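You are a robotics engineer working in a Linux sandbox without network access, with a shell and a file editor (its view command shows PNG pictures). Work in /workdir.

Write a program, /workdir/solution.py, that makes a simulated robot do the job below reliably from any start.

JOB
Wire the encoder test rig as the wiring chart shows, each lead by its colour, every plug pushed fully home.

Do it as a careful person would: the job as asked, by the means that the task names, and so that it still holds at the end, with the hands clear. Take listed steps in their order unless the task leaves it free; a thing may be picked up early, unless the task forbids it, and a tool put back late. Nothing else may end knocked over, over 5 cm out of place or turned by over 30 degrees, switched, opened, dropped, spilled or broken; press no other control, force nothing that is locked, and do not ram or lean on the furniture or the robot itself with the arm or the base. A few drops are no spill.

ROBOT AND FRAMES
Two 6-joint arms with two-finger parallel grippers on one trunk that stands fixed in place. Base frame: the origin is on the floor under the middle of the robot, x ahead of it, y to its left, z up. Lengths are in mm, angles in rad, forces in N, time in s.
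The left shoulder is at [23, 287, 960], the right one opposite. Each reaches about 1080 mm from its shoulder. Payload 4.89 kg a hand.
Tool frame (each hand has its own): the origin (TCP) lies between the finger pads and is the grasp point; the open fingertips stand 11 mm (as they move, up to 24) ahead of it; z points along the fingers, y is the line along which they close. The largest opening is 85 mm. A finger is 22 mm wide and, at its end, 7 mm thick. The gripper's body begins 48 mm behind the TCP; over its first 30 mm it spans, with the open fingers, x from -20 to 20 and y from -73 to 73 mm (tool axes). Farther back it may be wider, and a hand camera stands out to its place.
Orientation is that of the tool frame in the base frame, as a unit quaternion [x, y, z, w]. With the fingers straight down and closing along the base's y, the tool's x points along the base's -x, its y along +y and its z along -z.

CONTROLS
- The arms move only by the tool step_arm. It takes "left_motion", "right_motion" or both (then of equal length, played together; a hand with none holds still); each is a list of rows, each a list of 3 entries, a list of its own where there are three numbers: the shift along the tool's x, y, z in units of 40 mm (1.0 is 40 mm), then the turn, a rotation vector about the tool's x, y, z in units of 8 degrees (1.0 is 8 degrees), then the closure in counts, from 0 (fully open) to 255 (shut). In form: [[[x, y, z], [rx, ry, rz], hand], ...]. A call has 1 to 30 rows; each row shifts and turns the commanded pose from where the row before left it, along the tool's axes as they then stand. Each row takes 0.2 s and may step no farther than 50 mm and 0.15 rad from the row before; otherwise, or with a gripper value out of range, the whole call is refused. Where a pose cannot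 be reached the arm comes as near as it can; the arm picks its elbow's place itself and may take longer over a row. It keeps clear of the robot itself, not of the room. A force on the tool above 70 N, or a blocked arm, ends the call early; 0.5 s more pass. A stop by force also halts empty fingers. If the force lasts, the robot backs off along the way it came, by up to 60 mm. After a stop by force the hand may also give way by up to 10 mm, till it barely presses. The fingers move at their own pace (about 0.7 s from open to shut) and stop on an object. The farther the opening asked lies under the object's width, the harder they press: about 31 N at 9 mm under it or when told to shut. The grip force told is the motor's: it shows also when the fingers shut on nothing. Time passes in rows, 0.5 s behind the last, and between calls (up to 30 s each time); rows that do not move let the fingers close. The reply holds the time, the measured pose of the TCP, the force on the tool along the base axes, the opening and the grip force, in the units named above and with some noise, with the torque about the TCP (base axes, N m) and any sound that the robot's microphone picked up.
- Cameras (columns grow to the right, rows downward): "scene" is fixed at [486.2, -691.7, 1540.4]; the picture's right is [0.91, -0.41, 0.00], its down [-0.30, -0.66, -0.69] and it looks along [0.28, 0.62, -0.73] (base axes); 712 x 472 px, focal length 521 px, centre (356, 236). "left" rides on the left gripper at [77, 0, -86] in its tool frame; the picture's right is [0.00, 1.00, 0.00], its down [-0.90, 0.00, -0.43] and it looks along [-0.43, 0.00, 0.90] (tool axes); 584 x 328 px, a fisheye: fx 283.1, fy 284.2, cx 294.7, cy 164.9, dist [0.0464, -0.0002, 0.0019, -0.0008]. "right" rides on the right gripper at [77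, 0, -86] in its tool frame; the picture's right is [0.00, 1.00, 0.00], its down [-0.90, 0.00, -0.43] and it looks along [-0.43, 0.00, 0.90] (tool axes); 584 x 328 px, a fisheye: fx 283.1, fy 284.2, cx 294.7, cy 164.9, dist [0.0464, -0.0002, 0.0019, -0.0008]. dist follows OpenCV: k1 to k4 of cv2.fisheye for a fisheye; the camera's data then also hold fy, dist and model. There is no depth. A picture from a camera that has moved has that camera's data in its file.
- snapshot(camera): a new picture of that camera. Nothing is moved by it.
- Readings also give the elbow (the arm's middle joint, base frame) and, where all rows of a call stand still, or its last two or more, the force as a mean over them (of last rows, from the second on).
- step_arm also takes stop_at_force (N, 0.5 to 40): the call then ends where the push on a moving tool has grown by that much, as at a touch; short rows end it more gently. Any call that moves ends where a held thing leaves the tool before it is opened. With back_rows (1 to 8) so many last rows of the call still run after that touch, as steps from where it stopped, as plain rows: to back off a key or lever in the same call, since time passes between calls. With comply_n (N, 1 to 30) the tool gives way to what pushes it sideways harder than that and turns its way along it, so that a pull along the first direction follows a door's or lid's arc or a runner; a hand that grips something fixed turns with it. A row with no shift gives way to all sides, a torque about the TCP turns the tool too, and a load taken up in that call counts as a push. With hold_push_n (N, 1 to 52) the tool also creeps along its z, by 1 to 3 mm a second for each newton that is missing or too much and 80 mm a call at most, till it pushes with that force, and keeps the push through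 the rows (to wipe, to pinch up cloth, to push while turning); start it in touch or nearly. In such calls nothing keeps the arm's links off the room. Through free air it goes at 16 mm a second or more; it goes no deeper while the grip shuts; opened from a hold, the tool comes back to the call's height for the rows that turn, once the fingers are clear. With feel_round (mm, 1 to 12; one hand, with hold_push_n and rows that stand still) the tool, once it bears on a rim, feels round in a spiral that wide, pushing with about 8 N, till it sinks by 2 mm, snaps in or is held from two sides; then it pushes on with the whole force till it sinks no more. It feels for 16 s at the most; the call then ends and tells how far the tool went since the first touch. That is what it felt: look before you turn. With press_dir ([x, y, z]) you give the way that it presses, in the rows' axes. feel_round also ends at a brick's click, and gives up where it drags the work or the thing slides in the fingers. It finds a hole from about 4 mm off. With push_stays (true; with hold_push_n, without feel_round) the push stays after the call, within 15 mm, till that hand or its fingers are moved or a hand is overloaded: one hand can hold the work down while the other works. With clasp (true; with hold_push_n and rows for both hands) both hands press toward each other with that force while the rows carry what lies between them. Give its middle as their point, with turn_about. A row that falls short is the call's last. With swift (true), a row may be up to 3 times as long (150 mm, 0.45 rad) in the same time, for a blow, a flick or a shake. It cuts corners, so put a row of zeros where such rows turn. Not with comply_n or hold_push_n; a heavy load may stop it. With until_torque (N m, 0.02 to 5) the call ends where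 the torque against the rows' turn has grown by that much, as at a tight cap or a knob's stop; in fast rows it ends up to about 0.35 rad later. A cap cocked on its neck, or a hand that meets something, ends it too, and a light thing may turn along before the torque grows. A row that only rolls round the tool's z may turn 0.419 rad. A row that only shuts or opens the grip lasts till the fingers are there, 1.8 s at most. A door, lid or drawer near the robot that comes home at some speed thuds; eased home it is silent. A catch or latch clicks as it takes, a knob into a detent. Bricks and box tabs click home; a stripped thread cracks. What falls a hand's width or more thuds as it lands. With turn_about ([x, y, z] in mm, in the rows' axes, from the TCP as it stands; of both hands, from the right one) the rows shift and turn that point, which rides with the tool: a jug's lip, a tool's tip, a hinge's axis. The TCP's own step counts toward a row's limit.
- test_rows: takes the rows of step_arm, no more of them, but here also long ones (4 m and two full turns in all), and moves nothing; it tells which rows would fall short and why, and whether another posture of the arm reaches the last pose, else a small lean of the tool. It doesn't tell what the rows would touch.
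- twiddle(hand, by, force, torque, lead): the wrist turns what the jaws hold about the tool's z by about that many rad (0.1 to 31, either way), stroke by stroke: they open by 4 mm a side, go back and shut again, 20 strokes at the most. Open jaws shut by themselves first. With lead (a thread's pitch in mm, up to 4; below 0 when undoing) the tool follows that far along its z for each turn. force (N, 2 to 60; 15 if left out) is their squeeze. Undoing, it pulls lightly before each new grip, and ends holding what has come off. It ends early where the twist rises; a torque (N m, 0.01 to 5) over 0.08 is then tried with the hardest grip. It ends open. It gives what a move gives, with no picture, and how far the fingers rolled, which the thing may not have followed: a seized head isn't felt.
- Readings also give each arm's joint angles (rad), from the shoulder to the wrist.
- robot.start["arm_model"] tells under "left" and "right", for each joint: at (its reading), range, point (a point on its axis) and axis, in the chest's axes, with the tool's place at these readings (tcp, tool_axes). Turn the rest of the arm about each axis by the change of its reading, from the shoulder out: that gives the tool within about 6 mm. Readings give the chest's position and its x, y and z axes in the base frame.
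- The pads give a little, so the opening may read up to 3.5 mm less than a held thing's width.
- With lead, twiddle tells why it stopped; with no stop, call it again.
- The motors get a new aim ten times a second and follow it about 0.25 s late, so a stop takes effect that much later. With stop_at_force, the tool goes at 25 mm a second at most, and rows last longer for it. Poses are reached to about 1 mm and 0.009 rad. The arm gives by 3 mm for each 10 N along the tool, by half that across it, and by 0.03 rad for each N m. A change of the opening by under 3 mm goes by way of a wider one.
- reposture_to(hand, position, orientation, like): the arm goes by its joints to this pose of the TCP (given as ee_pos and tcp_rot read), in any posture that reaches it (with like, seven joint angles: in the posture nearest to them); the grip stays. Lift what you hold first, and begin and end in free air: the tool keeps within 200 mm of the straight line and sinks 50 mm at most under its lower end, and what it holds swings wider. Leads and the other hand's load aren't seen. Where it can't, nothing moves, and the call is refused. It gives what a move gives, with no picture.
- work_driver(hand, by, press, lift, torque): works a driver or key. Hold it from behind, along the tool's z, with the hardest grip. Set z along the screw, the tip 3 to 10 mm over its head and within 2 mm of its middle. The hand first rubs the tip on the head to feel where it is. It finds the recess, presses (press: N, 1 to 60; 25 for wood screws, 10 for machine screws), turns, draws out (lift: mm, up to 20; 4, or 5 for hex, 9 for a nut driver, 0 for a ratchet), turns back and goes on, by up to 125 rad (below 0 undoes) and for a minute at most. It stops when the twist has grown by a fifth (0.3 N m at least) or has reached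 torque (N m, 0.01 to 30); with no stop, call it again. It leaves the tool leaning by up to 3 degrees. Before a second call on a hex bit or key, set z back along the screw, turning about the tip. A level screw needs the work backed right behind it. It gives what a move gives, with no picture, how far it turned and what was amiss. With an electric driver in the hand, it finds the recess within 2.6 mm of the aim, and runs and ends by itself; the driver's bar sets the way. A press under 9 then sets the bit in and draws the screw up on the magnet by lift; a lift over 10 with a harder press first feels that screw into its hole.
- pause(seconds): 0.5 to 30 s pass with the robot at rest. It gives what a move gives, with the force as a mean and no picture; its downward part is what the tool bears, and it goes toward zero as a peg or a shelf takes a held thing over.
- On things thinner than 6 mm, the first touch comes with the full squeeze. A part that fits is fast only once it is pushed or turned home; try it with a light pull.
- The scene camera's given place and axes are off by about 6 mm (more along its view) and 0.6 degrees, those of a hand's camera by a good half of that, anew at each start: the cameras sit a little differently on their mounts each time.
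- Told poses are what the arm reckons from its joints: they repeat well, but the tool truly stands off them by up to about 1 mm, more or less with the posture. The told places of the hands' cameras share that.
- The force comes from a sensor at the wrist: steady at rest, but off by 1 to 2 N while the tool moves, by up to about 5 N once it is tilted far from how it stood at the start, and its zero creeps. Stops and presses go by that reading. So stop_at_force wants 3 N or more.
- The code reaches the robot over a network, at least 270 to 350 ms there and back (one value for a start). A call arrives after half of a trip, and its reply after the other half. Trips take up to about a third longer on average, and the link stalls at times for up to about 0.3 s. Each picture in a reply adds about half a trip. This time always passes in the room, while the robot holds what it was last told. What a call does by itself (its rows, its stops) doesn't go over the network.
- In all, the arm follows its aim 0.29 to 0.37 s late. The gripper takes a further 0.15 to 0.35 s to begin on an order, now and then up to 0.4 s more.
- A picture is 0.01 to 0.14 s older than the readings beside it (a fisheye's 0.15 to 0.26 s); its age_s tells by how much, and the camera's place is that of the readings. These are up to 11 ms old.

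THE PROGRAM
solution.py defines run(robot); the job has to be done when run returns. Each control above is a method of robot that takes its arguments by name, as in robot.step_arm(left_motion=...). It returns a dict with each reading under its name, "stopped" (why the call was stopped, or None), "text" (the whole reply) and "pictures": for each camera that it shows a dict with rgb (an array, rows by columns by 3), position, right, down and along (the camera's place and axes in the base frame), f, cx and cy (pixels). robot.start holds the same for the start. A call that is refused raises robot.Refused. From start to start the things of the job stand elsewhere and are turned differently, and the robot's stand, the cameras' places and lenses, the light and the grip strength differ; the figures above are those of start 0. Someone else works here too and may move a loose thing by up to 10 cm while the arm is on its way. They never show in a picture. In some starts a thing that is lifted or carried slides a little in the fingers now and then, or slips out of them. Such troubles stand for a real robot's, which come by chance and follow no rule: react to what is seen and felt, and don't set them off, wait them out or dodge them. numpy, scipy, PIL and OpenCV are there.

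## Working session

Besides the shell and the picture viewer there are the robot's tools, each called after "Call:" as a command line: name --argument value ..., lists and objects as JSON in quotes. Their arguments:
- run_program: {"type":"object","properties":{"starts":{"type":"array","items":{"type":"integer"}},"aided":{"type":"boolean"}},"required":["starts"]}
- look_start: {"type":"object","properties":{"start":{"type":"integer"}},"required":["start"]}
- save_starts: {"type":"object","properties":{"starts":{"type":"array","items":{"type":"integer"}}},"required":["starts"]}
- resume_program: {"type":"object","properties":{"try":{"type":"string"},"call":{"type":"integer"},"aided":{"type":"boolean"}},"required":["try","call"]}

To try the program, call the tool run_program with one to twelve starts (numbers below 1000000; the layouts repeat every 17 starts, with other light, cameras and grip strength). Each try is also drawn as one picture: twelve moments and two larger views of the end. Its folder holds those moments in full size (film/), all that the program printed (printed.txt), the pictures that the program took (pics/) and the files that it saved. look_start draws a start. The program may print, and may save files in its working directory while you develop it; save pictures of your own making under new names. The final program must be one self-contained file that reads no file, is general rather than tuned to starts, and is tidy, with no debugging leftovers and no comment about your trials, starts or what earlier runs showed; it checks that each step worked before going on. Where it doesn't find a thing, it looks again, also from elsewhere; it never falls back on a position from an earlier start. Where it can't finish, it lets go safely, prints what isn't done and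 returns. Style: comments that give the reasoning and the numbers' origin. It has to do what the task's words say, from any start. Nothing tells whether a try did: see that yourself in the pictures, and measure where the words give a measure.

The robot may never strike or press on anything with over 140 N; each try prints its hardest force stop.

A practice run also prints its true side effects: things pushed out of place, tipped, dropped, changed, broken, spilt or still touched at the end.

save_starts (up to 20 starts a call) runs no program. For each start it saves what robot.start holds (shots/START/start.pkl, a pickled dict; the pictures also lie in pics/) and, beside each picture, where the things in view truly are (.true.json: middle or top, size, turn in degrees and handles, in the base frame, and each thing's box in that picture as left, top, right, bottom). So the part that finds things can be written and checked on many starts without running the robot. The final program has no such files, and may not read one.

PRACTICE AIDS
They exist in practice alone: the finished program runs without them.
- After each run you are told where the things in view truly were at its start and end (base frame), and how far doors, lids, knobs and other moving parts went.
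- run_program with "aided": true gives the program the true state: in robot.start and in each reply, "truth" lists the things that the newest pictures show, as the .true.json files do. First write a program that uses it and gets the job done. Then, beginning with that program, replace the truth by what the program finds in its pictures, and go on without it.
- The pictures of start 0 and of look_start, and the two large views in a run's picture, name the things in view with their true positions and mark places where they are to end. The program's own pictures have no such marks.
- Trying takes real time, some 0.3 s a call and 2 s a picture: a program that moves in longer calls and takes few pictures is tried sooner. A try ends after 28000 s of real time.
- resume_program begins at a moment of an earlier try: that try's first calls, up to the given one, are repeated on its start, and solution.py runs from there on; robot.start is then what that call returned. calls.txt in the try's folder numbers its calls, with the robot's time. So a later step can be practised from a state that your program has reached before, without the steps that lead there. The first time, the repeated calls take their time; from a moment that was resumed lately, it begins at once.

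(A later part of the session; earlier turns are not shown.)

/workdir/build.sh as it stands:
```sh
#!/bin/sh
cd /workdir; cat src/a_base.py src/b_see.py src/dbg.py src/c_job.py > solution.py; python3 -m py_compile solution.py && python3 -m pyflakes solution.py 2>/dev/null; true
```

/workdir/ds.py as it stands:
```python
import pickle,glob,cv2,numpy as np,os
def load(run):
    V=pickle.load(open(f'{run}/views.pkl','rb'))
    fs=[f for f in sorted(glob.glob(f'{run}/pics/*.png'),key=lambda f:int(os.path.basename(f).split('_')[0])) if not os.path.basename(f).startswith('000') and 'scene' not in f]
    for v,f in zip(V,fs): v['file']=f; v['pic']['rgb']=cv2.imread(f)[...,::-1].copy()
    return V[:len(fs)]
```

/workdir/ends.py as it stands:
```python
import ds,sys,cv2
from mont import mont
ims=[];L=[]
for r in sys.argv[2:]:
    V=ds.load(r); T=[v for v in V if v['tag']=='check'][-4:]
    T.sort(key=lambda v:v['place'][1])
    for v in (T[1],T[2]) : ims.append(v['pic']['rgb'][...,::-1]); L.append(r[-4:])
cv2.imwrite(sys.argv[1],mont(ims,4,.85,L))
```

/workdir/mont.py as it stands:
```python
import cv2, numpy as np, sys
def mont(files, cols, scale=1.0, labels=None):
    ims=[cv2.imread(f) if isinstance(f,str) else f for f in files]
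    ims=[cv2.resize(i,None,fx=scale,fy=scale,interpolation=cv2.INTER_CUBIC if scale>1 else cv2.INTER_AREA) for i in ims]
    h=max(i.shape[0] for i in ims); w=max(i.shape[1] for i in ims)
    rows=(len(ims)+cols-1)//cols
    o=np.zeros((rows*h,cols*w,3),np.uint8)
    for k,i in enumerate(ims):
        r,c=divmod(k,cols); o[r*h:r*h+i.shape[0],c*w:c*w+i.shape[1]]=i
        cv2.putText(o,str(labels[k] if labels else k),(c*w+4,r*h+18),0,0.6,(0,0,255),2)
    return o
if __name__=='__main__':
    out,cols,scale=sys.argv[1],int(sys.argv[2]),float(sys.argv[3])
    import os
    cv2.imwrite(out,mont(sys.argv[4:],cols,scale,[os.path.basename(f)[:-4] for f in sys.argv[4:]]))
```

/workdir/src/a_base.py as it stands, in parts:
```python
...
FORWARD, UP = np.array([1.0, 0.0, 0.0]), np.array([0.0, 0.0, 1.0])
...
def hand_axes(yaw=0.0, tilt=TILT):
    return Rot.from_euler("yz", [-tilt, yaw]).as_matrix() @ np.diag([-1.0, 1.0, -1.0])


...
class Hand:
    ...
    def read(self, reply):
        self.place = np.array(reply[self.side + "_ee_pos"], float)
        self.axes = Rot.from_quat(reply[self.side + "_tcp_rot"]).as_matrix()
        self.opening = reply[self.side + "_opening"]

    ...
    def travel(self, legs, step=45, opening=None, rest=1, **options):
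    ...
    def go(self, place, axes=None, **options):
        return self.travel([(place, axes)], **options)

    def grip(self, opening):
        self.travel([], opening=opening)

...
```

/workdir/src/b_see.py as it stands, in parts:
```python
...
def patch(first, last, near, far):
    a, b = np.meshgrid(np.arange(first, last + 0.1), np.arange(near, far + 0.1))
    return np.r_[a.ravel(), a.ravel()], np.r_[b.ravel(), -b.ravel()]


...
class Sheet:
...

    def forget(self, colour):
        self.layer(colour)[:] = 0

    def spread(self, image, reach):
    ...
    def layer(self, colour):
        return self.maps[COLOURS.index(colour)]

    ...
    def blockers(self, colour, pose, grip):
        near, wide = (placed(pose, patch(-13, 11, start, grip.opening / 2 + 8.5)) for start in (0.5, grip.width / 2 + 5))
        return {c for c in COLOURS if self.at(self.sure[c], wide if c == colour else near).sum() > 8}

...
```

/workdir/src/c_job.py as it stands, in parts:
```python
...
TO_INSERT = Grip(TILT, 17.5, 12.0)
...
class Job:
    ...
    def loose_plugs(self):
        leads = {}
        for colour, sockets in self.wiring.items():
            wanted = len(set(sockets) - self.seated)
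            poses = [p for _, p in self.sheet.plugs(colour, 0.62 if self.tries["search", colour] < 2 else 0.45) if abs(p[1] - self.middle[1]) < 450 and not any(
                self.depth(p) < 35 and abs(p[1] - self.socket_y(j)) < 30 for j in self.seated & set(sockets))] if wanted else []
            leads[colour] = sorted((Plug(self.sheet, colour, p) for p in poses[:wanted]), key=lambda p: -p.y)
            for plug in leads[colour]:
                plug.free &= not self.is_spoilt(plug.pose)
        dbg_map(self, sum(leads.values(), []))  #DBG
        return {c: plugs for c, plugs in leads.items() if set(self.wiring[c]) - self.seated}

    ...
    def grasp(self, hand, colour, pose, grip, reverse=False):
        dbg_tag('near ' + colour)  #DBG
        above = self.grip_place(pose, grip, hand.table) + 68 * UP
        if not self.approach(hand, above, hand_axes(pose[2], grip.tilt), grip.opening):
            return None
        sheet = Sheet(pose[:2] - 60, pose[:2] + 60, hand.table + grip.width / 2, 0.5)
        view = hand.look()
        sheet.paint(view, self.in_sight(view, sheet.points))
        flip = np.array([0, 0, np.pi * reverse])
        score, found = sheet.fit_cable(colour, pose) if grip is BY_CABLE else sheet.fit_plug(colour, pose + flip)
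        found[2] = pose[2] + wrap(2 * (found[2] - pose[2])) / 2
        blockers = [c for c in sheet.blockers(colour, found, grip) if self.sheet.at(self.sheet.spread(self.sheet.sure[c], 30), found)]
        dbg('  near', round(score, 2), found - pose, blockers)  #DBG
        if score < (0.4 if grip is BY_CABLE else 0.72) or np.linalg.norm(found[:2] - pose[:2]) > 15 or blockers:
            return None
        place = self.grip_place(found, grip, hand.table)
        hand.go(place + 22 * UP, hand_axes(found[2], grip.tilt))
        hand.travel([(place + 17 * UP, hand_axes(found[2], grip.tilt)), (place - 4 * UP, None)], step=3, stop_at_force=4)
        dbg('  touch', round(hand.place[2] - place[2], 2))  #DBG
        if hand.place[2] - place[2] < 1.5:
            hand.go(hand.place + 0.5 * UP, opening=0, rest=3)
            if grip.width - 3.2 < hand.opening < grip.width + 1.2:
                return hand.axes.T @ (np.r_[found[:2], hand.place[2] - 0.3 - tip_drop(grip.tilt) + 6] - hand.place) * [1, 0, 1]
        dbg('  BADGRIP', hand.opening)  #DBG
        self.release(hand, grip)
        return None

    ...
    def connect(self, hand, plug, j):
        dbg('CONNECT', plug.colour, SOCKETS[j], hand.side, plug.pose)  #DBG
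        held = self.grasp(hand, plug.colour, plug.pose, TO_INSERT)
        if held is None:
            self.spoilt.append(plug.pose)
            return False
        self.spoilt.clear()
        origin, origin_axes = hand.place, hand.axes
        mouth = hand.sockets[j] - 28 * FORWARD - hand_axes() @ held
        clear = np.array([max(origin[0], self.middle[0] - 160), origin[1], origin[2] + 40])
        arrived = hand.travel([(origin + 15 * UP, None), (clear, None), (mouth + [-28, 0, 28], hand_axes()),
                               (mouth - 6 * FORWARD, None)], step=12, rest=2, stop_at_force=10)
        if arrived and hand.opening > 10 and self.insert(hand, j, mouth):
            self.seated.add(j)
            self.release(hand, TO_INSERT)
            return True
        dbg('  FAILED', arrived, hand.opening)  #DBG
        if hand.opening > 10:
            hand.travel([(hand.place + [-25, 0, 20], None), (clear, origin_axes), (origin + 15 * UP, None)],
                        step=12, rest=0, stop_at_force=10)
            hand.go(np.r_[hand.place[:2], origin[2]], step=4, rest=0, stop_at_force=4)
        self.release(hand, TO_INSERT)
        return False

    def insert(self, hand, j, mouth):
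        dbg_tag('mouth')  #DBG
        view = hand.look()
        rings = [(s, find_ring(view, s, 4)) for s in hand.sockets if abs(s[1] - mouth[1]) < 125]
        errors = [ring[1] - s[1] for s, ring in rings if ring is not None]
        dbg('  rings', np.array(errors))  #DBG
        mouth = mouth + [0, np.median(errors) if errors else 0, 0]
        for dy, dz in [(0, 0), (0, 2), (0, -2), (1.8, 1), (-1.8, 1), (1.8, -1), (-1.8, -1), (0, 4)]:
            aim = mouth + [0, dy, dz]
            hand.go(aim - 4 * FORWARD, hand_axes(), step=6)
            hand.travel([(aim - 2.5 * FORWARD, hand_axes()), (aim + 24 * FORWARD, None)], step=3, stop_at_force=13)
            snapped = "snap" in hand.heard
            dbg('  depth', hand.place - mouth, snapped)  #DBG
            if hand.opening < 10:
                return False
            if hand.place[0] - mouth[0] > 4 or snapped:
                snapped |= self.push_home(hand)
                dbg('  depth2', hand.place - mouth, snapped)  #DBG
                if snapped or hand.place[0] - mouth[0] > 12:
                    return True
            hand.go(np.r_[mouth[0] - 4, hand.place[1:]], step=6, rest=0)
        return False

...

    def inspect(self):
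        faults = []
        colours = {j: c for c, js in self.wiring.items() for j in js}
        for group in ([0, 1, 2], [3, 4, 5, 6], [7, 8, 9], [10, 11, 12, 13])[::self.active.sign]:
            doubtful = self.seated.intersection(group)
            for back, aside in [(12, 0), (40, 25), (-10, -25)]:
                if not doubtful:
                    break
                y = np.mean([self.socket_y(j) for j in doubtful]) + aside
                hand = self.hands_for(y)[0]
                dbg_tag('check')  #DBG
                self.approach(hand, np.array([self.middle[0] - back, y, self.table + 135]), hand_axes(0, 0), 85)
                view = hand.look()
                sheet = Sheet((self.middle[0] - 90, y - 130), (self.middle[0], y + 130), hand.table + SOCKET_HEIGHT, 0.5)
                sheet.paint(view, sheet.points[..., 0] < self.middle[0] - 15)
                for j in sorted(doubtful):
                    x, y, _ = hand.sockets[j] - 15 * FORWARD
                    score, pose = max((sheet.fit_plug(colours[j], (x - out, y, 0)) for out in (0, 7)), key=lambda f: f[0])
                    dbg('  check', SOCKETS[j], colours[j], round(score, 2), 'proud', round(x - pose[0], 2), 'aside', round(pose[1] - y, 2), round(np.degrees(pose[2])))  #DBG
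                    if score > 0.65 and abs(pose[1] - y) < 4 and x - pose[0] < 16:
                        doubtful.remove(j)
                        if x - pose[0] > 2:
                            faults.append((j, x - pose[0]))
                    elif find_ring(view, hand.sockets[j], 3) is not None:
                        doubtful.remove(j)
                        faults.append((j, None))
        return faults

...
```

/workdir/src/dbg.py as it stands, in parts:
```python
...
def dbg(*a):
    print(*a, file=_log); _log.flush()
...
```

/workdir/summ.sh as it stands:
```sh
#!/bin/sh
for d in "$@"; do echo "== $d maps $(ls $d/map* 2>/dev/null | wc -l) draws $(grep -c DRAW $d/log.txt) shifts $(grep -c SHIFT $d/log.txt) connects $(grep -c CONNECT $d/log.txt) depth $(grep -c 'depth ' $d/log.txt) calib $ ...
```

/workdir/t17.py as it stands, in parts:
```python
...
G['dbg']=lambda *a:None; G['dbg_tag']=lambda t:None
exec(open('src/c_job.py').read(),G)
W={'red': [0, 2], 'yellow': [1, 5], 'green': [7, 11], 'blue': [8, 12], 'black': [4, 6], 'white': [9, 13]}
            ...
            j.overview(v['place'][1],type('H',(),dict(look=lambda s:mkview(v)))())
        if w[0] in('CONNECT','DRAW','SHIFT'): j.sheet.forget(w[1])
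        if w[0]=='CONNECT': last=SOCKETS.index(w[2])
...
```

View /workdir/v/a.png

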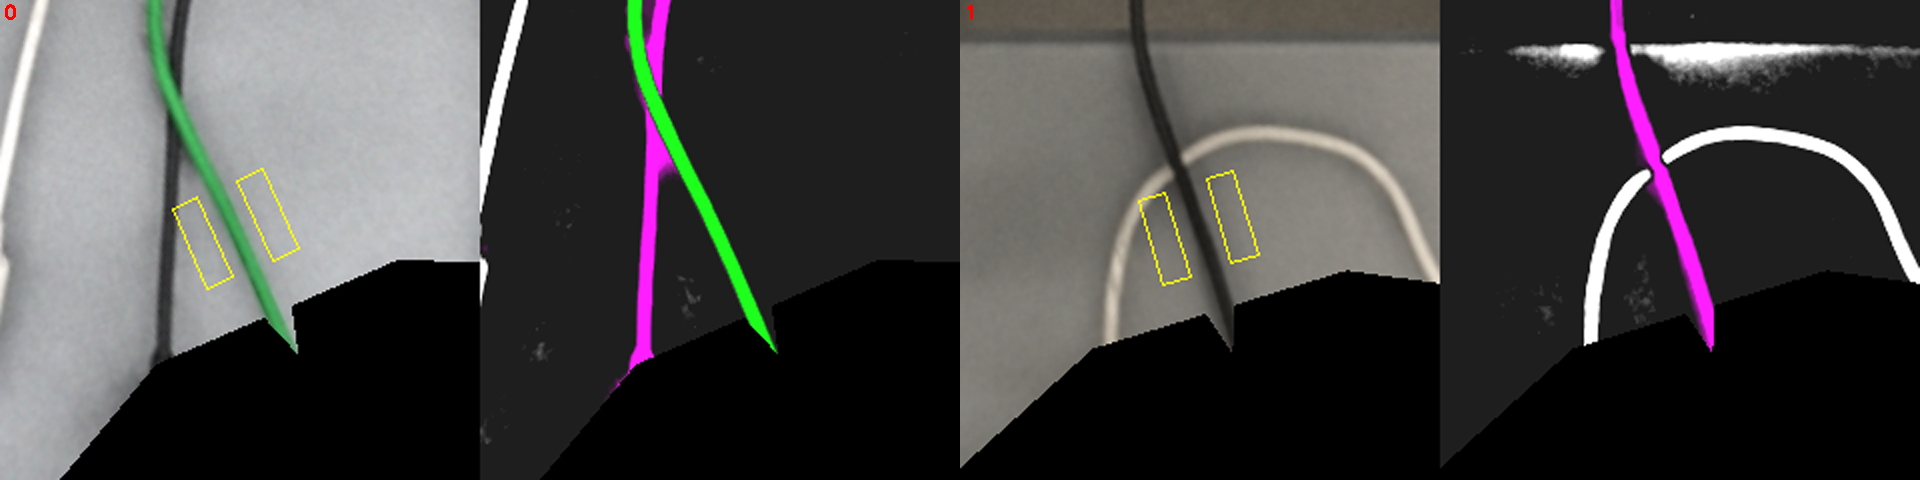

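```bash
cd /workdir && python3 - <<'E'
def rep(a,b):
    global s
    assert s.count(a)==1,(s.count(a),a)
    s=s.replace(a,b)
s=open('src/b_see.py').read()
rep("patch(-13, 11, start","patch(-17, 10, start")
rep('''    def forget(self, colour):
        self.layer(colour)[:] = 0
''','''    def forget(self, colour, around, radius):
        self.layer(colour)[np.linalg.norm(self.points[..., :2] - around[:2], axis=-1) < radius] = 0
''')
open('src/b_see.py','w').write(s)
s=open('src/c_job.py').read()
rep('0.62 if self.tries["search", colour] < 2 else 0.45','0.68 if self.tries["search", colour] < 2 else 0.5')
rep('''        dbg('  near', round(score, 2), found - pose, blockers)  #DBG
''','''        dbg('  near', round(score, 2), found - pose, blockers)  #DBG
        self.sheet.forget(colour, pose, 30)
''')
rep('''                return hand.axes.T @''','''                self.sheet.forget(colour, pose, 250)
                return hand.axes.T @''')
rep('''        held = self.grasp(hand, plug.colour, plug.pose, TO_INSERT)
        if held is None:
            self.spoilt.append(plug.pose)
            return False
        self.spoilt.clear()
''','''        self.spoilt.append(plug.pose)
        held = self.grasp(hand, plug.colour, plug.pose, TO_INSERT)
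        if held is None:
            return False
''')
rep('''            self.seated.add(j)
''','''            self.seated.add(j)
            self.spoilt.clear()
''')
a=s.index("        for dy, dz in [(0, 0)"); b=s.index("    def inspect(self):")
s=s[:a]+'''        for dy, dz in [(0, 0), (0, 2.3), (0, 4.6), (0, -2.3), (2, 1.2), (-2, 1.2), (2, -1.2), (-2, -1.2), (0, 6.9)]:
            aim = mouth + [0, dy, dz]
            hand.go(aim - 4 * FORWARD, hand_axes(), step=6)
            hand.travel([(aim - 2.5 * FORWARD, hand_axes()), (aim + 24 * FORWARD, None)], step=3, stop_at_force=13)
            snapped = "snap" in hand.heard
            dbg('  depth', hand.place - mouth, snapped)  #DBG
            if hand.opening < 10:
                return False
            if snapped or (hand.place[0] - mouth[0] > 4 and self.is_caught(hand)):
                snapped |= self.push_home(hand)
                dbg('  depth2', hand.place - mouth, snapped)  #DBG
                if not snapped:
                    hand.grip(TO_INSERT.opening)
                    hand.go(np.r_[hand.place[0], mouth[1:]], hand_axes(), opening=0, rest=3)
                    if hand.opening > 10:
                        self.push_home(hand)
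                    dbg('  REGRIP depth2', hand.place - mouth, hand.opening, "snap" in hand.heard)  #DBG
                return hand.opening > 10
            hand.go(np.r_[mouth[0] - 4, hand.place[1:]], step=6, rest=0)
        return False

    @staticmethod
    def is_caught(hand):
        before = hand.place
        caught = not hand.go(before + [0, 3.5, 0], step=1, stop_at_force=4)
        dbg('  CAUGHT', caught, hand.place - before)  #DBG
        hand.go(before)
        return caught

    @staticmethod
    def push_home(hand):
        hand.go(hand.place + 14 * FORWARD, step=2, stop_at_force=15)
        return "snap" in hand.heard

'''+s[b:]
open('src/c_job.py','w').write(s)
E
sed -i 's/j.sheet.forget(w\[1\])/pass/' t17.py; sed -i 's/FAIL\\|BAD/FAIL\\|REGRIP\\|CAUGHT\\|BAD/' summ.sh; ./build.sh
```

```text
(no output)
```

Call:
run_program --starts '[5101,5103,5104,5106,5111,5114,5102,5105,5109,5110,5113,5116]'

```text
start 5101: the program ran to its end; ended at 797 s after 363 calls; force stops 0; side effects: none; picture: runs/013_start5101/film.png
truly, at the start (base frame, mm): yellow test lead middle [592.0, 395.0, 742.0]; yellow test plug middle [689.0, 441.0, 746.0], turned -88.0 degrees; yellow test plug middle [693.0, 357.0, 746.0], turned -88.0 degrees; red test lead middle [491.0, 287.0, 742.0]; red test plug middle [595.0, 312.0, 746.0], turned -100.0 degrees; red test plug middle [580.0, 229.0, 746.0], turned -100.0 degrees; green test lead middle [537.0, 175.0, 742.0]; green test plug middle [644.0, 179.0, 746.0], turned -111.0 degrees; green test plug middle [614.0, 100.0, 746.0], turned -111.0 degrees; black test lead middle [579.0, -103.0, 742.0]; black test plug middle [674.0, -52.0, 746.0], turned -85.0 degrees; black test plug middle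 [681.0, -136.0, 746.0], turned -85.0 degrees; white test lead middle [508.0, -17.0, 743.0]; white test plug middle [614.0, -3.0, 746.0], turned -105.0 degrees; white test plug middle [592.0, -84.0, 747.0], turned -106.0 degrees; blue test lead middle [464.0, -202.0, 742.0]
truly, at the end (base frame, mm): yellow test lead middle [640.0, 209.0, 759.0]; yellow test plug middle [728.0, 304.0, 772.0], turned -90.0 degrees; yellow test plug middle [728.0, 111.0, 772.0], turned -90.0 degrees; red test lead middle [633.0, 298.0, 756.0]; red test plug middle [728.0, 354.0, 772.0], turned -90.0 degrees; red test plug middle [728.0, 240.0, 772.0], turned -90.0 degrees; green test lead middle [637.0, -44.0, 756.0]; green test plug middle [728.0, 39.0, 772.0], turned -90.0 degrees; green test plug middle [728.0, -128.0, 772.0], turned -90.0 degrees; black test lead middle [632.0, 121.0, 756.0]; black test plug middle [728.0, 168.0, 772.0], turned -90.0 degrees; black test plug middle [728.0, 75.0, 772.0], turned -90.0 degrees; white test lead middle [638.0, -116.0, 756.0]; white test plug middle [729.0, -33.0, 772.0], turned -90.0 degrees; white test plug middle [728.0, -200.0, 772.0], turned -90.0 degrees; blue test lead middle [637.0, -81.0, 758.0]
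All twelve plugs are home.

start 5103: the program ran to its end; ended at 929 s after 433 calls; force stops 0; side effects: none; picture: runs/013_start5103/film.png
truly, at the start (base frame, mm): yellow test lead middle [742.0, 212.0, 742.0]; yellow test plug middle [840.0, 256.0, 746.0], turned -89.0 degrees; yellow test plug middle [841.0, 172.0, 746.0], turned -89.0 degrees; red test lead middle [646.0, 96.0, 742.0]; red test plug middle [754.0, 97.0, 746.0], turned -112.0 degrees; red test plug middle [722.0, 20.0, 746.0], turned -112.0 degrees; green test lead middle [713.0, -192.0, 745.0]; green test plug middle [789.0, -115.0, 746.0], turned -68.0 degrees; green test plug middle [820.0, -193.0, 746.0], turned -69.0 degrees; black test lead middle [717.0, -190.0, 743.0]; black test plug middle [819.0, -154.0, 746.0], turned -90.0 degrees; black test plug middle [813.0, -237.0, 746.0], turned -93.0 degrees; white test lead middle [675.0, -305.0, 742.0]; white test plug middle [780.0, -283.0, 746.0], turned -101.0 degrees; white test plug middle [764.0, -365.0, 746.0], turned -101.0 degrees; blue test lead middle [765.0, -543.0, 742.0]
truly, at the end (base frame, mm): yellow test lead middle [791.0, 9.0, 759.0]; yellow test plug middle [878.0, 104.0, 772.0], turned -90.0 degrees; yellow test plug middle [879.0, -89.0, 772.0], turned -90.0 degrees; red test lead middle [783.0, 98.0, 756.0]; red test plug middle [878.0, 154.0, 772.0], turned -90.0 degrees; red test plug middle [878.0, 40.0, 772.0], turned -90.0 degrees; green test lead middle [790.0, -249.0, 758.0]; green test plug middle [878.0, -161.0, 772.0], turned -90.0 degrees; green test plug middle [879.0, -328.0, 772.0], turned -90.0 degrees; black test lead middle [782.0, -79.0, 755.0]; black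 test plug middle [878.0, -32.0, 772.0], turned -90.0 degrees; black test plug middle [879.0, -125.0, 772.0], turned -90.0 degrees; white test lead middle [788.0, -317.0, 755.0]; white test plug middle [879.0, -233.0, 772.0], turned -90.0 degrees; white test plug middle [879.0, -400.0, 772.0], turned -90.0 degrees; blue test lead middle [787.0, -280.0, 757.0]
All twelve plugs are home.

start 5104: the program ran to its end; ended at 788 s after 357 calls; force stops 0; side effects: none; picture: runs/013_start5104/film.png
truly, at the start (base frame, mm): yellow test lead middle [707.0, 249.0, 742.0]; yellow test plug middle [783.0, 325.0, 746.0], turned -68.0 degrees; yellow test plug middle [814.0, 246.0, 746.0], turned -68.0 degrees; red test lead middle [598.0, 136.0, 742.0]; red test plug middle [705.0, 129.0, 746.0], turned -117.0 degrees; red test plug middle [667.0, 54.0, 746.0], turned -117.0 degrees; green test lead middle [646.0, 16.0, 744.0]; green test plug middle [738.0, 49.0, 746.0], turned -86.0 degrees; green test plug middle [744.0, -34.0, 746.0], turned -86.0 degrees; black test lead middle [659.0, -99.0, 742.0]; black test plug middle [764.0, -119.0, 746.0], turned -124.0 degrees; black test plug middle [718.0, -188.0, 746.0], turned -124.0 degrees; white test lead middle [699.0, -246.0, 742.0]; white test plug middle [798.0, -204.0, 746.0], turned -90.0 degrees; white test plug middle [797.0, -288.0, 746.0], turned -90.0 degrees; blue test lead middle [766.0, -472.0, 742.0]
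truly, at the end (base frame, mm): yellow test lead middle [741.0, 58.0, 760.0]; yellow test plug middle [828.0, 154.0, 772.0], turned -90.0 degrees; yellow test plug middle [829.0, -39.0, 772.0], turned -90.0 degrees; red test lead middle [733.0, 147.0, 756.0]; red test plug middle [828.0, 204.0, 772.0], turned -90.0 degrees; red test plug middle [828.0, 90.0, 772.0], turned -90.0 degrees; green test lead middle [741.0, -186.0, 755.0]; green test plug middle [829.0, -111.0, 772.0], turned -90.0 degrees; green test plug middle [829.0, -278.0, 772.0], turned -90.0 degrees; black test lead middle [732.0, -28.0, 756.0]; black test plug middle [828.0, 18.0, 772.0], turned -90.0 degrees; black test plug middle [829.0, -75.0, 772.0], turned -90.0 degrees; white test lead middle [738.0, -266.0, 756.0]; white test plug middle [829.0, -183.0, 772.0], turned -90.0 degrees; white test plug middle [829.0, -350.0, 772.0], turned -90.0 degrees; blue test lead middle [737.0, -233.0, 757.0]
All twelve plugs are home.

start 5106: the program ran to its end; ended at 1080 s after 503 calls; force stops 0; side effects: none; picture: runs/013_start5106/film.png
truly, at the start (base frame, mm): yellow test lead middle [705.0, 195.0, 742.0]; yellow test plug middle [797.0, 249.0, 746.0], turned -83.0 degrees; yellow test plug middle [808.0, 166.0, 746.0], turned -83.0 degrees; red test lead middle [643.0, 63.0, 744.0]; red test plug middle [732.0, 124.0, 746.0], turned -77.0 degrees; red test plug middle [746.0, 44.0, 746.0], turned -81.0 degrees; green test lead middle [714.0, 51.0, 742.0]; green test plug middle [821.0, 62.0, 746.0], turned -107.0 degrees; green test plug middle [796.0, -19.0, 746.0], turned -106.0 degrees; black test lead middle [708.0, -118.0, 742.0]; black test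 plug middle [799.0, -62.0, 746.0], turned -81.0 degrees; black test plug middle [812.0, -145.0, 746.0], turned -81.0 degrees; white test lead middle [736.0, -226.0, 742.0]; white test plug middle [837.0, -190.0, 746.0], turned -93.0 degrees; white test plug middle [832.0, -274.0, 746.0], turned -93.0 degrees; blue test lead middle [756.0, -423.0, 742.0]
truly, at the end (base frame, mm): yellow test lead middle [791.0, 108.0, 755.0]; yellow test plug middle [878.0, 204.0, 772.0], turned -90.0 degrees; yellow test plug middle [878.0, 11.0, 772.0], turned -90.0 degrees; red test lead middle [783.0, 194.0, 756.0]; red test plug middle [878.0, 254.0, 772.0], turned -90.0 degrees; red test plug middle [878.0, 140.0, 772.0], turned -90.0 degrees; green test lead middle [790.0, -140.0, 757.0]; green test plug middle [878.0, -61.0, 772.0], turned -90.0 degrees; green test plug middle [879.0, -227.0, 772.0], turned -91.0 degrees; black test lead middle [795.0, 47.0, 770.0]; black test plug middle [876.0, -25.0, 772.0], turned -90.0 degrees; black test plug middle [878.0, 68.0, 772.0], turned 90.0 degrees; white test lead middle [788.0, -217.0, 755.0]; white test plug middle [879.0, -133.0, 772.0], turned -90.0 degrees; white test plug middle [879.0, -300.0, 772.0], turned -90.0 degrees; blue test lead middle [787.0, -181.0, 757.0]
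All twelve plugs are home.

start 5111: the program ran to its end; ended at 803 s after 372 calls; force stops 0; side effects: none; picture: runs/013_start5111/film.png
truly, at the start (base frame, mm): yellow test lead middle [531.0, 330.0, 742.0]; yellow test plug middle [636.0, 353.0, 746.0], turned -101.0 degrees; yellow test plug middle [621.0, 270.0, 746.0], turned -101.0 degrees; red test lead middle [518.0, 112.0, 744.0]; red test plug middle [569.0, 206.0, 746.0], turned -52.0 degrees; red test plug middle [621.0, 141.0, 746.0], turned -52.0 degrees; green test lead middle [561.0, 64.0, 742.0]; green test plug middle [665.0, 92.0, 746.0], turned -98.0 degrees; green test plug middle [653.0, 9.0, 746.0], turned -98.0 degrees; black test lead middle [570.0, -185.0, 742.0]; black test plug middle [667.0, -139.0, 746.0], turned -88.0 degrees; black test plug middle [670.0, -223.0, 746.0], turned -88.0 degrees; white test lead middle [493.0, -104.0, 743.0]; white test plug middle [600.0, -110.0, 746.0], turned -116.0 degrees; white test plug middle [563.0, -185.0, 746.0], turned -117.0 degrees; blue test lead middle [532.0, -312.0, 742.0]
truly, at the end (base frame, mm): yellow test lead middle [641.0, 108.0, 759.0]; yellow test plug middle [728.0, 204.0, 772.0], turned -90.0 degrees; yellow test plug middle [728.0, 11.0, 772.0], turned -90.0 degrees; red test lead middle [633.0, 197.0, 756.0]; red test plug middle [728.0, 254.0, 772.0], turned -90.0 degrees; red test plug middle [728.0, 140.0, 772.0], turned -90.0 degrees; green test lead middle [638.0, -144.0, 757.0]; green test plug middle [728.0, -61.0, 772.0], turned -90.0 degrees; green test plug middle [728.0, -228.0, 772.0], turned -90.0 degrees; black test lead middle [632.0, 18.0, 756.0]; black test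 plug middle [728.0, 68.0, 772.0], turned -90.0 degrees; black test plug middle [729.0, -25.0, 772.0], turned -90.0 degrees; white test lead middle [638.0, -217.0, 756.0]; white test plug middle [728.0, -133.0, 772.0], turned -90.0 degrees; white test plug middle [728.0, -300.0, 772.0], turned -90.0 degrees; blue test lead middle [637.0, -181.0, 758.0]
All twelve plugs are home.

start 5114: the program ran to its end; ended at 1312 s after 624 calls; force stops 0; side effects: none; picture: runs/013_start5114/film.png
truly, at the start (base frame, mm): yellow test lead middle [634.0, 346.0, 742.0]; yellow test plug middle [732.0, 391.0, 746.0], turned -89.0 degrees; yellow test plug middle [734.0, 306.0, 746.0], turned -89.0 degrees; red test lead middle [648.0, 195.0, 744.0]; red test plug middle [734.0, 259.0, 746.0], turned -76.0 degrees; red test plug middle [754.0, 177.0, 746.0], turned -76.0 degrees; green test lead middle [627.0, 133.0, 743.0]; green test plug middle [734.0, 120.0, 746.0], turned -119.0 degrees; green test plug middle [692.0, 48.0, 746.0], turned -120.0 degrees; black test lead middle [665.0, -69.0, 742.0]; black test plug middle [746.0, 1.0, 746.0], turned -72.0 degrees; black test plug middle [772.0, -79.0, 746.0], turned -72.0 degrees; white test lead middle [680.0, -175.0, 742.0]; white test plug middle [785.0, -153.0, 746.0], turned -101.0 degrees; white test plug middle [768.0, -235.0, 746.0], turned -101.0 degrees; blue test lead middle [680.0, -376.0, 742.0]
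truly, at the end (base frame, mm): yellow test lead middle [739.0, 157.0, 759.0]; yellow test plug middle [826.0, 254.0, 772.0], turned -90.0 degrees; yellow test plug middle [828.0, 61.0, 772.0], turned -90.0 degrees; red test lead middle [807.0, 207.0, 776.0]; red test plug middle [828.0, 304.0, 772.0], turned -89.0 degrees; red test plug middle [828.0, 190.0, 772.0], turned -54.0 degrees; green test lead middle [738.0, -92.0, 756.0]; green test plug middle [828.0, -11.0, 772.0], turned -90.0 degrees; green test plug middle [828.0, -178.0, 772.0], turned -90.0 degrees; black test lead middle [732.0, 71.0, 755.0]; black test plug middle [828.0, 118.0, 772.0], turned -90.0 degrees; black test plug middle [828.0, 25.0, 772.0], turned -90.0 degrees; white test lead middle [738.0, -166.0, 756.0]; white test plug middle [828.0, -83.0, 772.0], turned -90.0 degrees; white test plug middle [828.0, -250.0, 772.0], turned -90.0 degrees; blue test lead middle [737.0, -131.0, 758.0]
Not done: these plugs are not home: yellow in OUT, blue in B

start 5102: the program ran to its end; ended at 804 s after 383 calls; force stops 0; side effects: none; picture: runs/013_start5102/film.png
truly, at the start (base frame, mm): yellow test lead middle [589.0, 245.0, 742.0]; yellow test plug middle [662.0, 324.0, 746.0], turned -66.0 degrees; yellow test plug middle [697.0, 247.0, 746.0], turned -66.0 degrees; red test lead middle [628.0, 53.0, 742.0]; red test plug middle [706.0, 117.0, 746.0], turned -82.0 degrees; red test plug middle [740.0, 36.0, 746.0], turned -77.0 degrees; green test lead middle [615.0, 41.0, 743.0]; green test plug middle [715.0, 83.0, 746.0], turned -86.0 degrees; green test plug middle [713.0, -1.0, 746.0], turned -91.0 degrees; black test lead middle [632.0,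 -52.0, 742.0]; black test plug middle [739.0, -47.0, 746.0], turned -110.0 degrees; black test plug middle [710.0, -126.0, 746.0], turned -110.0 degrees; white test lead middle [616.0, -269.0, 742.0]; white test plug middle [691.0, -192.0, 746.0], turned -67.0 degrees; white test plug middle [724.0, -270.0, 746.0], turned -67.0 degrees; blue test lead middle [570.0, -318.0, 744.0]
truly, at the end (base frame, mm): yellow test lead middle [690.0, 108.0, 760.0]; yellow test plug middle [778.0, 204.0, 772.0], turned -90.0 degrees; yellow test plug middle [778.0, 11.0, 772.0], turned -91.0 degrees; red test lead middle [683.0, 196.0, 756.0]; red test plug middle [778.0, 254.0, 772.0], turned -90.0 degrees; red test plug middle [778.0, 140.0, 772.0], turned -90.0 degrees; green test lead middle [687.0, -146.0, 758.0]; green test plug middle [778.0, -61.0, 772.0], turned -90.0 degrees; green test plug middle [778.0, -228.0, 772.0], turned -90.0 degrees; black test lead middle [682.0, 22.0, 756.0]; black test plug middle [778.0, 68.0, 772.0], turned -90.0 degrees; black test plug middle [778.0, -25.0, 772.0], turned -90.0 degrees; white test lead middle [688.0, -216.0, 756.0]; white test plug middle [778.0, -133.0, 772.0], turned -90.0 degrees; white test plug middle [778.0, -300.0, 772.0], turned -90.0 degrees; blue test lead middle [687.0, -181.0, 757.0]
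All twelve plugs are home.

start 5105: the program ran to its end; ended at 104 s after 63 calls; force stops 0; side effects: none; picture: runs/013_start5105/film.png
truly, at the start (base frame, mm): yellow test lead middle [725.0, 236.0, 742.0]; yellow test plug middle [831.0, 253.0, 746.0], turned -104.0 degrees; yellow test plug middle [811.0, 172.0, 746.0], turned -104.0 degrees; red test lead middle [730.0, 84.0, 743.0]; red test plug middle [825.0, 133.0, 746.0], turned -84.0 degrees; red test plug middle [833.0, 54.0, 746.0], turned -89.0 degrees; green test lead middle [722.0, 14.0, 744.0]; green test plug middle [823.0, -13.0, 746.0], turned -126.0 degrees; green test plug middle [783.0, -73.0, 746.0], turned -126.0 degrees; black test lead middle [704.0, -119.0, 742.0]; black test plug middle [807.0, -146.0, 746.0], turned -127.0 degrees; black test plug middle [756.0, -213.0, 746.0], turned -127.0 degrees; white test lead middle [738.0, -286.0, 742.0]; white test plug middle [827.0, -226.0, 746.0], turned -79.0 degrees; white test plug middle [843.0, -308.0, 746.0], turned -79.0 degrees; blue test lead middle [755.0, -495.0, 742.0]
truly, at the end (base frame, mm): yellow test lead middle [725.0, 236.0, 742.0]; yellow test plug middle [831.0, 253.0, 746.0], turned -104.0 degrees; yellow test plug middle [811.0, 172.0, 746.0], turned -104.0 degrees; red test lead middle [730.0, 84.0, 743.0]; red test plug middle [825.0, 133.0, 746.0], turned -84.0 degrees; red test plug middle [833.0, 54.0, 746.0], turned -89.0 degrees; green test lead middle [722.0, 14.0, 744.0]; green test plug middle [823.0, -13.0, 746.0], turned -126.0 degrees; green test plug middle [783.0, -73.0, 746.0], turned -126.0 degrees; black test lead middle [704.0, -119.0, 742.0]; black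 test plug middle [807.0, -146.0, 746.0], turned -127.0 degrees; black test plug middle [756.0, -213.0, 746.0], turned -127.0 degrees; white test lead middle [738.0, -286.0, 742.0]; white test plug middle [827.0, -226.0, 746.0], turned -79.0 degrees; white test plug middle [843.0, -308.0, 746.0], turned -79.0 degrees; blue test lead middle [755.0, -495.0, 742.0]
Not done: the left camera could not be matched to the sockets

start 5109: the program ran to its end; ended at 769 s after 360 calls; force stops 0; side effects: none; picture: runs/013_start5109/film.png
truly, at the start (base frame, mm): yellow test lead middle [636.0, 387.0, 742.0]; yellow test plug middle [743.0, 378.0, 746.0], turned -118.0 degrees; yellow test plug middle [704.0, 304.0, 746.0], turned -118.0 degrees; red test lead middle [637.0, 227.0, 742.0]; red test plug middle [744.0, 226.0, 746.0], turned -114.0 degrees; red test plug middle [710.0, 150.0, 746.0], turned -114.0 degrees; green test lead middle [587.0, 65.0, 742.0]; green test plug middle [692.0, 86.0, 746.0], turned -102.0 degrees; green test plug middle [675.0, 4.0, 746.0], turned -102.0 degrees; black test lead middle [640.0, -210.0, 742.0]; black test plug middle [715.0, -143.0, 746.0], turned -74.0 degrees; black test plug middle [738.0, -224.0, 746.0], turned -74.0 degrees; white test lead middle [515.0, -113.0, 742.0]; white test plug middle [622.0, -113.0, 746.0], turned -113.0 degrees; white test plug middle [589.0, -190.0, 746.0], turned -113.0 degrees; blue test lead middle [561.0, -368.0, 742.0]
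truly, at the end (base frame, mm): yellow test lead middle [691.0, 109.0, 758.0]; yellow test plug middle [778.0, 204.0, 772.0], turned -90.0 degrees; yellow test plug middle [778.0, 11.0, 772.0], turned -90.0 degrees; red test lead middle [683.0, 198.0, 756.0]; red test plug middle [778.0, 254.0, 772.0], turned -90.0 degrees; red test plug middle [778.0, 140.0, 772.0], turned -90.0 degrees; green test lead middle [688.0, -144.0, 756.0]; green test plug middle [778.0, -61.0, 772.0], turned -90.0 degrees; green test plug middle [779.0, -228.0, 772.0], turned -90.0 degrees; black test lead middle [690.0, 21.0, 755.0]; black test plug middle [778.0, 68.0, 772.0], turned -90.0 degrees; black test plug middle [779.0, -25.0, 772.0], turned -90.0 degrees; white test lead middle [688.0, -217.0, 756.0]; white test plug middle [779.0, -133.0, 772.0], turned -90.0 degrees; white test plug middle [779.0, -300.0, 772.0], turned -90.0 degrees; blue test lead middle [687.0, -180.0, 758.0]
All twelve plugs are home.

start 5110: the program ran to its end; ended at 784 s after 373 calls; force stops 0; side effects: none; picture: runs/013_start5110/film.png
truly, at the start (base frame, mm): yellow test lead middle [629.0, 342.0, 742.0]; yellow test plug middle [714.0, 407.0, 746.0], turned -76.0 degrees; yellow test plug middle [735.0, 325.0, 746.0], turned -76.0 degrees; red test lead middle [626.0, 104.0, 742.0]; red test plug middle [712.0, 168.0, 746.0], turned -76.0 degrees; red test plug middle [732.0, 87.0, 746.0], turned -76.0 degrees; green test lead middle [643.0, -31.0, 742.0]; green test plug middle [728.0, 36.0, 746.0], turned -76.0 degrees; green test plug middle [749.0, -45.0, 746.0], turned -76.0 degrees; black test lead middle [677.0, -41.0, 744.0]; black test plug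 middle [782.0, -4.0, 746.0], turned -97.0 degrees; black test plug middle [769.0, -88.0, 746.0], turned -88.0 degrees; white test lead middle [674.0, -187.0, 742.0]; white test plug middle [773.0, -146.0, 746.0], turned -90.0 degrees; white test plug middle [772.0, -230.0, 746.0], turned -90.0 degrees; blue test lead middle [667.0, -391.0, 742.0]
truly, at the end (base frame, mm): yellow test lead middle [741.0, 158.0, 759.0]; yellow test plug middle [828.0, 254.0, 772.0], turned -90.0 degrees; yellow test plug middle [828.0, 61.0, 772.0], turned -90.0 degrees; red test lead middle [733.0, 248.0, 756.0]; red test plug middle [828.0, 304.0, 772.0], turned -90.0 degrees; red test plug middle [828.0, 190.0, 772.0], turned -90.0 degrees; green test lead middle [738.0, -95.0, 756.0]; green test plug middle [828.0, -11.0, 772.0], turned -90.0 degrees; green test plug middle [828.0, -178.0, 772.0], turned -90.0 degrees; black test lead middle [732.0, 70.0, 756.0]; black test plug middle [828.0, 118.0, 772.0], turned -90.0 degrees; black test plug middle [828.0, 25.0, 772.0], turned -90.0 degrees; white test lead middle [738.0, -166.0, 755.0]; white test plug middle [828.0, -83.0, 772.0], turned -90.0 degrees; white test plug middle [828.0, -250.0, 772.0], turned -90.0 degrees; blue test lead middle [737.0, -131.0, 757.0]
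All twelve plugs are home.

start 5113: the program ran to its end; ended at 801 s after 387 calls; force stops 0; side effects: none; picture: runs/013_start5113/film.png
truly, at the start (base frame, mm): yellow test lead middle [559.0, 207.0, 741.0]; yellow test plug middle [664.0, 230.0, 746.0], turned -100.0 degrees; yellow test plug middle [648.0, 148.0, 746.0], turned -100.0 degrees; red test lead middle [662.0, 43.0, 742.0]; red test plug middle [728.0, 126.0, 746.0], turned -62.0 degrees; red test plug middle [769.0, 53.0, 746.0], turned -61.0 degrees; green test lead middle [661.0, -61.0, 742.0]; green test plug middle [769.0, -39.0, 746.0], turned -101.0 degrees; green test plug middle [748.0, -121.0, 746.0], turned -104.0 degrees; black test lead middle [687.0, -238.0, 743.0]; black test plug middle [765.0, -164.0, 746.0], turned -69.0 degrees; black test plug middle [793.0, -243.0, 746.0], turned -70.0 degrees; white test lead middle [636.0, -286.0, 742.0]; white test plug middle [713.0, -212.0, 746.0], turned -68.0 degrees; white test plug middle [743.0, -290.0, 746.0], turned -69.0 degrees; blue test lead middle [685.0, -431.0, 742.0]
truly, at the end (base frame, mm): yellow test lead middle [740.0, 9.0, 759.0]; yellow test plug middle [828.0, 104.0, 772.0], turned -90.0 degrees; yellow test plug middle [828.0, -88.0, 772.0], turned -91.0 degrees; red test lead middle [733.0, 98.0, 756.0]; red test plug middle [828.0, 154.0, 772.0], turned -90.0 degrees; red test plug middle [828.0, 40.0, 772.0], turned -90.0 degrees; green test lead middle [737.0, -244.0, 758.0]; green test plug middle [829.0, -161.0, 772.0], turned -90.0 degrees; green test plug middle [829.0, -328.0, 772.0], turned -90.0 degrees; black test lead middle [732.0, -75.0, 756.0]; black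 test plug middle [828.0, -32.0, 772.0], turned -90.0 degrees; black test plug middle [829.0, -125.0, 772.0], turned -90.0 degrees; white test lead middle [738.0, -316.0, 756.0]; white test plug middle [829.0, -233.0, 772.0], turned -90.0 degrees; white test plug middle [829.0, -400.0, 772.0], turned -90.0 degrees; blue test lead middle [737.0, -280.0, 757.0]
All twelve plugs are home.

start 5116: the program ran to its end; ended at 740 s after 358 calls; force stops 0; side effects: none; picture: runs/013_start5116/film.png
truly, at the start (base frame, mm): yellow test lead middle [659.0, 442.0, 742.0]; yellow test plug middle [766.0, 433.0, 746.0], turned -118.0 degrees; yellow test plug middle [727.0, 359.0, 746.0], turned -118.0 degrees; red test lead middle [563.0, 156.0, 742.0]; red test plug middle [651.0, 218.0, 746.0], turned -78.0 degrees; red test plug middle [667.0, 139.0, 746.0], turned -75.0 degrees; green test lead middle [550.0, 104.0, 744.0]; green test plug middle [653.0, 86.0, 746.0], turned -122.0 degrees; green test plug middle [616.0, 18.0, 746.0], turned -125.0 degrees; black test lead middle [637.0, 48.0, 744.0]; black test plug middle [736.0, 102.0, 746.0], turned -117.0 degrees; black test plug middle [696.0, 29.0, 746.0], turned -118.0 degrees; white test lead middle [636.0, -93.0, 742.0]; white test plug middle [739.0, -64.0, 746.0], turned -97.0 degrees; white test plug middle [728.0, -147.0, 746.0], turned -97.0 degrees; blue test lead middle [581.0, -302.0, 742.0]
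truly, at the end (base frame, mm): yellow test lead middle [691.0, 208.0, 758.0]; yellow test plug middle [778.0, 304.0, 772.0], turned -90.0 degrees; yellow test plug middle [778.0, 111.0, 772.0], turned -90.0 degrees; red test lead middle [683.0, 297.0, 755.0]; red test plug middle [778.0, 354.0, 772.0], turned -90.0 degrees; red test plug middle [778.0, 240.0, 772.0], turned -90.0 degrees; green test lead middle [688.0, -39.0, 757.0]; green test plug middle [778.0, 39.0, 772.0], turned -90.0 degrees; green test plug middle [778.0, -128.0, 772.0], turned -90.0 degrees; black test lead middle [716.0, 72.0, 757.0]; black test plug middle [778.0, 168.0, 772.0], turned -90.0 degrees; black test plug middle [778.0, 75.0, 772.0], turned -90.0 degrees; white test lead middle [688.0, -117.0, 756.0]; white test plug middle [778.0, -33.0, 772.0], turned -90.0 degrees; white test plug middle [778.0, -200.0, 772.0], turned -90.0 degrees; blue test lead middle [687.0, -81.0, 757.0]
All twelve plugs are home.
```

```bash
cd /workdir; ./summ.sh runs/013*; grep calib runs/013_start5105/log.txt; grep "stopped" runs/013_start5105/log.txt | cut -c1-80;  sed -n 3,5p runs/013_start5105/log.txt | cut -c1-80; python3 ends.py v/a.png runs/013_start5106 runs/013_start5114
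```

```text
== runs/013_start5101 maps 25 draws 3 shifts 4 connects 12 depth 12 calib 2 proud -1.24 1.52  minscore 0.73
  depth [12.86 -0.43 -0.44] False
  CAUGHT True [0.  0.2 0. ]
 near 0.79 [ 0.43 0.26 -0.06] [];
== runs/013_start5102 maps 27 draws 6 shifts 3 connects 12 depth 12 calib 2 proud -1.28 -0.42  minscore 0.74
 near 0.78 [-1.43 1.4 0.12] []; near 0.77 [ 0.99 -0.11 0.18] []; near 0.76 [0. 0. 0.12] [];
== runs/013_start5103 maps 33 draws 6 shifts 7 connects 12 depth 12 calib 2 proud -1.64 1.94  minscore 0.75
NUDGE black
NUDGE black
 near 0.78 [-0.89 0.45 0.12] []; near 0.84 [ 0.07 0.5 -0.06] ['green'];
== runs/013_start5104 maps 26 draws 3 shifts 3 connects 12 depth 12 calib 2 proud -1.6 0.6  minscore 0.74
SEARCH blue 1
  depth [9.83 0.24 0.44] False
  CAUGHT True [-0.1  0.2 -0.1]
  depth2 [11.13  0.24  0.04] False
  REGRIP depth2 [15.03  0.24 -0.46] 12.5 True
 near 0.74 [-0.78 1.28 0.12] [];
== runs/013_start5105 maps 0 draws 0 shifts 0 connects 0 depth 0 calib 3 proud  minscore 

== runs/013_start5106 maps 37 draws 4 shifts 12 connects 12 depth 13 calib 2 proud -1.55 0.79  minscore 0.74
SEARCH black 1
SEARCH black 2
SEARCH black 3
  depth [11.53  0.01 -0.34] False
  CAUGHT True [0.  0.2 0. ]
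  depth [ 2.07 -0.11  0.54] False
  depth [6.77 0.29 3.14] False
  CAUGHT True [0.  0.2 0. ]
  depth2 [ 7.37 -0.01  3.04] False
  REGRIP depth2 [16.67 -0.11  0.74] 12.3 True
 near 0.75 [ 0.81 0.59 -0.12] []; near 0.77 [-6.49 -0.35 -0.18] []; near 0.71 [-0.99 0.11 0. ] [];
== runs/013_start5109 maps 25 draws 2 shifts 5 connects 12 depth 12 calib 2 proud -1.56 0.58  minscore 0.74
 near 0.78 [ 0. 0. -0.06] [];
== runs/013_start5110 maps 25 draws 3 shifts 4 connects 12 depth 12 calib 2 proud -0.84 5.71  minscore 0.56
MEND 9 2.6155372856086387

== runs/013_start5111 maps 26 draws 4 shifts 4 connects 12 depth 12 calib 2 proud -1.49 0.71  minscore 0.75

== runs/013_start5113 maps 30 draws 4 shifts 4 connects 12 depth 12 calib 2 proud -0.73 0.99  minscore 0.74
SEARCH yellow 1
SEARCH yellow 2
 near 0.76 [-1.16 0.96 0.06] []; near 0.79 [0.49 0.09 0.06] [];
== runs/013_start5114 maps 47 draws 8 shifts 17 connects 12 depth 12 calib 2 proud -3.51 4.08  minscore 0.68
  BADGRIP 11.5
NUDGE red
NUDGE red
SEARCH green 1
SEARCH green 2
  BADGRIP 10.7
  depth [12.35 -0.37 -0.41] False
  CAUGHT True [0.  0.2 0. ]
  depth2 [12.55 -0.47 -0.31] False
  REGRIP depth2 [13.75 -0.07  0.09] 12.6 False
MEND 1 3.103714570317038
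MEND 1 3.048963712750492
MEND 7 2.0688693208134055
MEND 8 2.0950286801356697
MEND 9 2.208111103168335
MEND 1 4.084916932322699
 near 0.74 [ 0.71 0.71 -0.12] []; near 0.79 [0. 0. 0.06] []; near 0.94 [ 1.49 0.15 -0.18] ['green']; near 0.95 [0.36 0.35 0.06] ['red']; near 0.59 [1.83 1.7 0.24] ['red']; near 0.71 [-8.96 0.87 -0.12] ['red']; near 0.98 [-7.99 0.36 0.06] ['green']; near 0.99 [-8.48 0.62 0.06] ['green']; near 0.93 [ 1.76 -1.78 0.06] ['black']; near 0.79 [ 0. 0. -0.12] [];
== runs/013_start5116 maps 25 draws 4 shifts 3 connects 12 depth 12 calib 2 proud -1.19 0.6  minscore 0.75
 near 0.78 [0. 0. 0.18] []; near 0.78 [0.16 0.47 0.06] [];
calib [   1.57    3.95   -2.88   -3.87    0.85   -2.87  889.72 -137.04  771.87   -2.15   -0.23] 54 0.08 [-0.04  0.  ]
calib [   1.86    3.56   -2.99   -5.1    -0.39   -2.63  889.43 -137.03  772.13   -1.2    -0.7 ] 49 0.13 [-0.08  0.06]
calib [   2.54    4.38   -2.65   -1.75   -2.97   -1.59  889.42 -137.02  771.97    0.89   -1.42] 51 0.14 [0.1  0.08]
    go l [867.   -3.1 742. ] err [-0.2 -0.8 23.9]  F [0.5, 0.3, 1.4] o 13.6 t 35
    go l [867.    6.9 742. ] err [ 0.2  0.1 24.1]  F [0.2, 0.9, 1.3] o 13.3 t 65
    go l [867.   16.9 742. ] err [-0.3 -0.4 23.8]  F [0.6, 0.6, 1.4] o 13.3 t 95
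    go r [ 600. -200. 1000.] err [-0.7  0.1  0.1] [ 0.  0. -2.] F [-0.4, -0.6, 0
    view 1  real 10
    go r [ 520. -450. 1000.] err [ 0.3 -0.4  0.2] [ 8. -6.  4.] F [0.5, 0.1, 0.3
```

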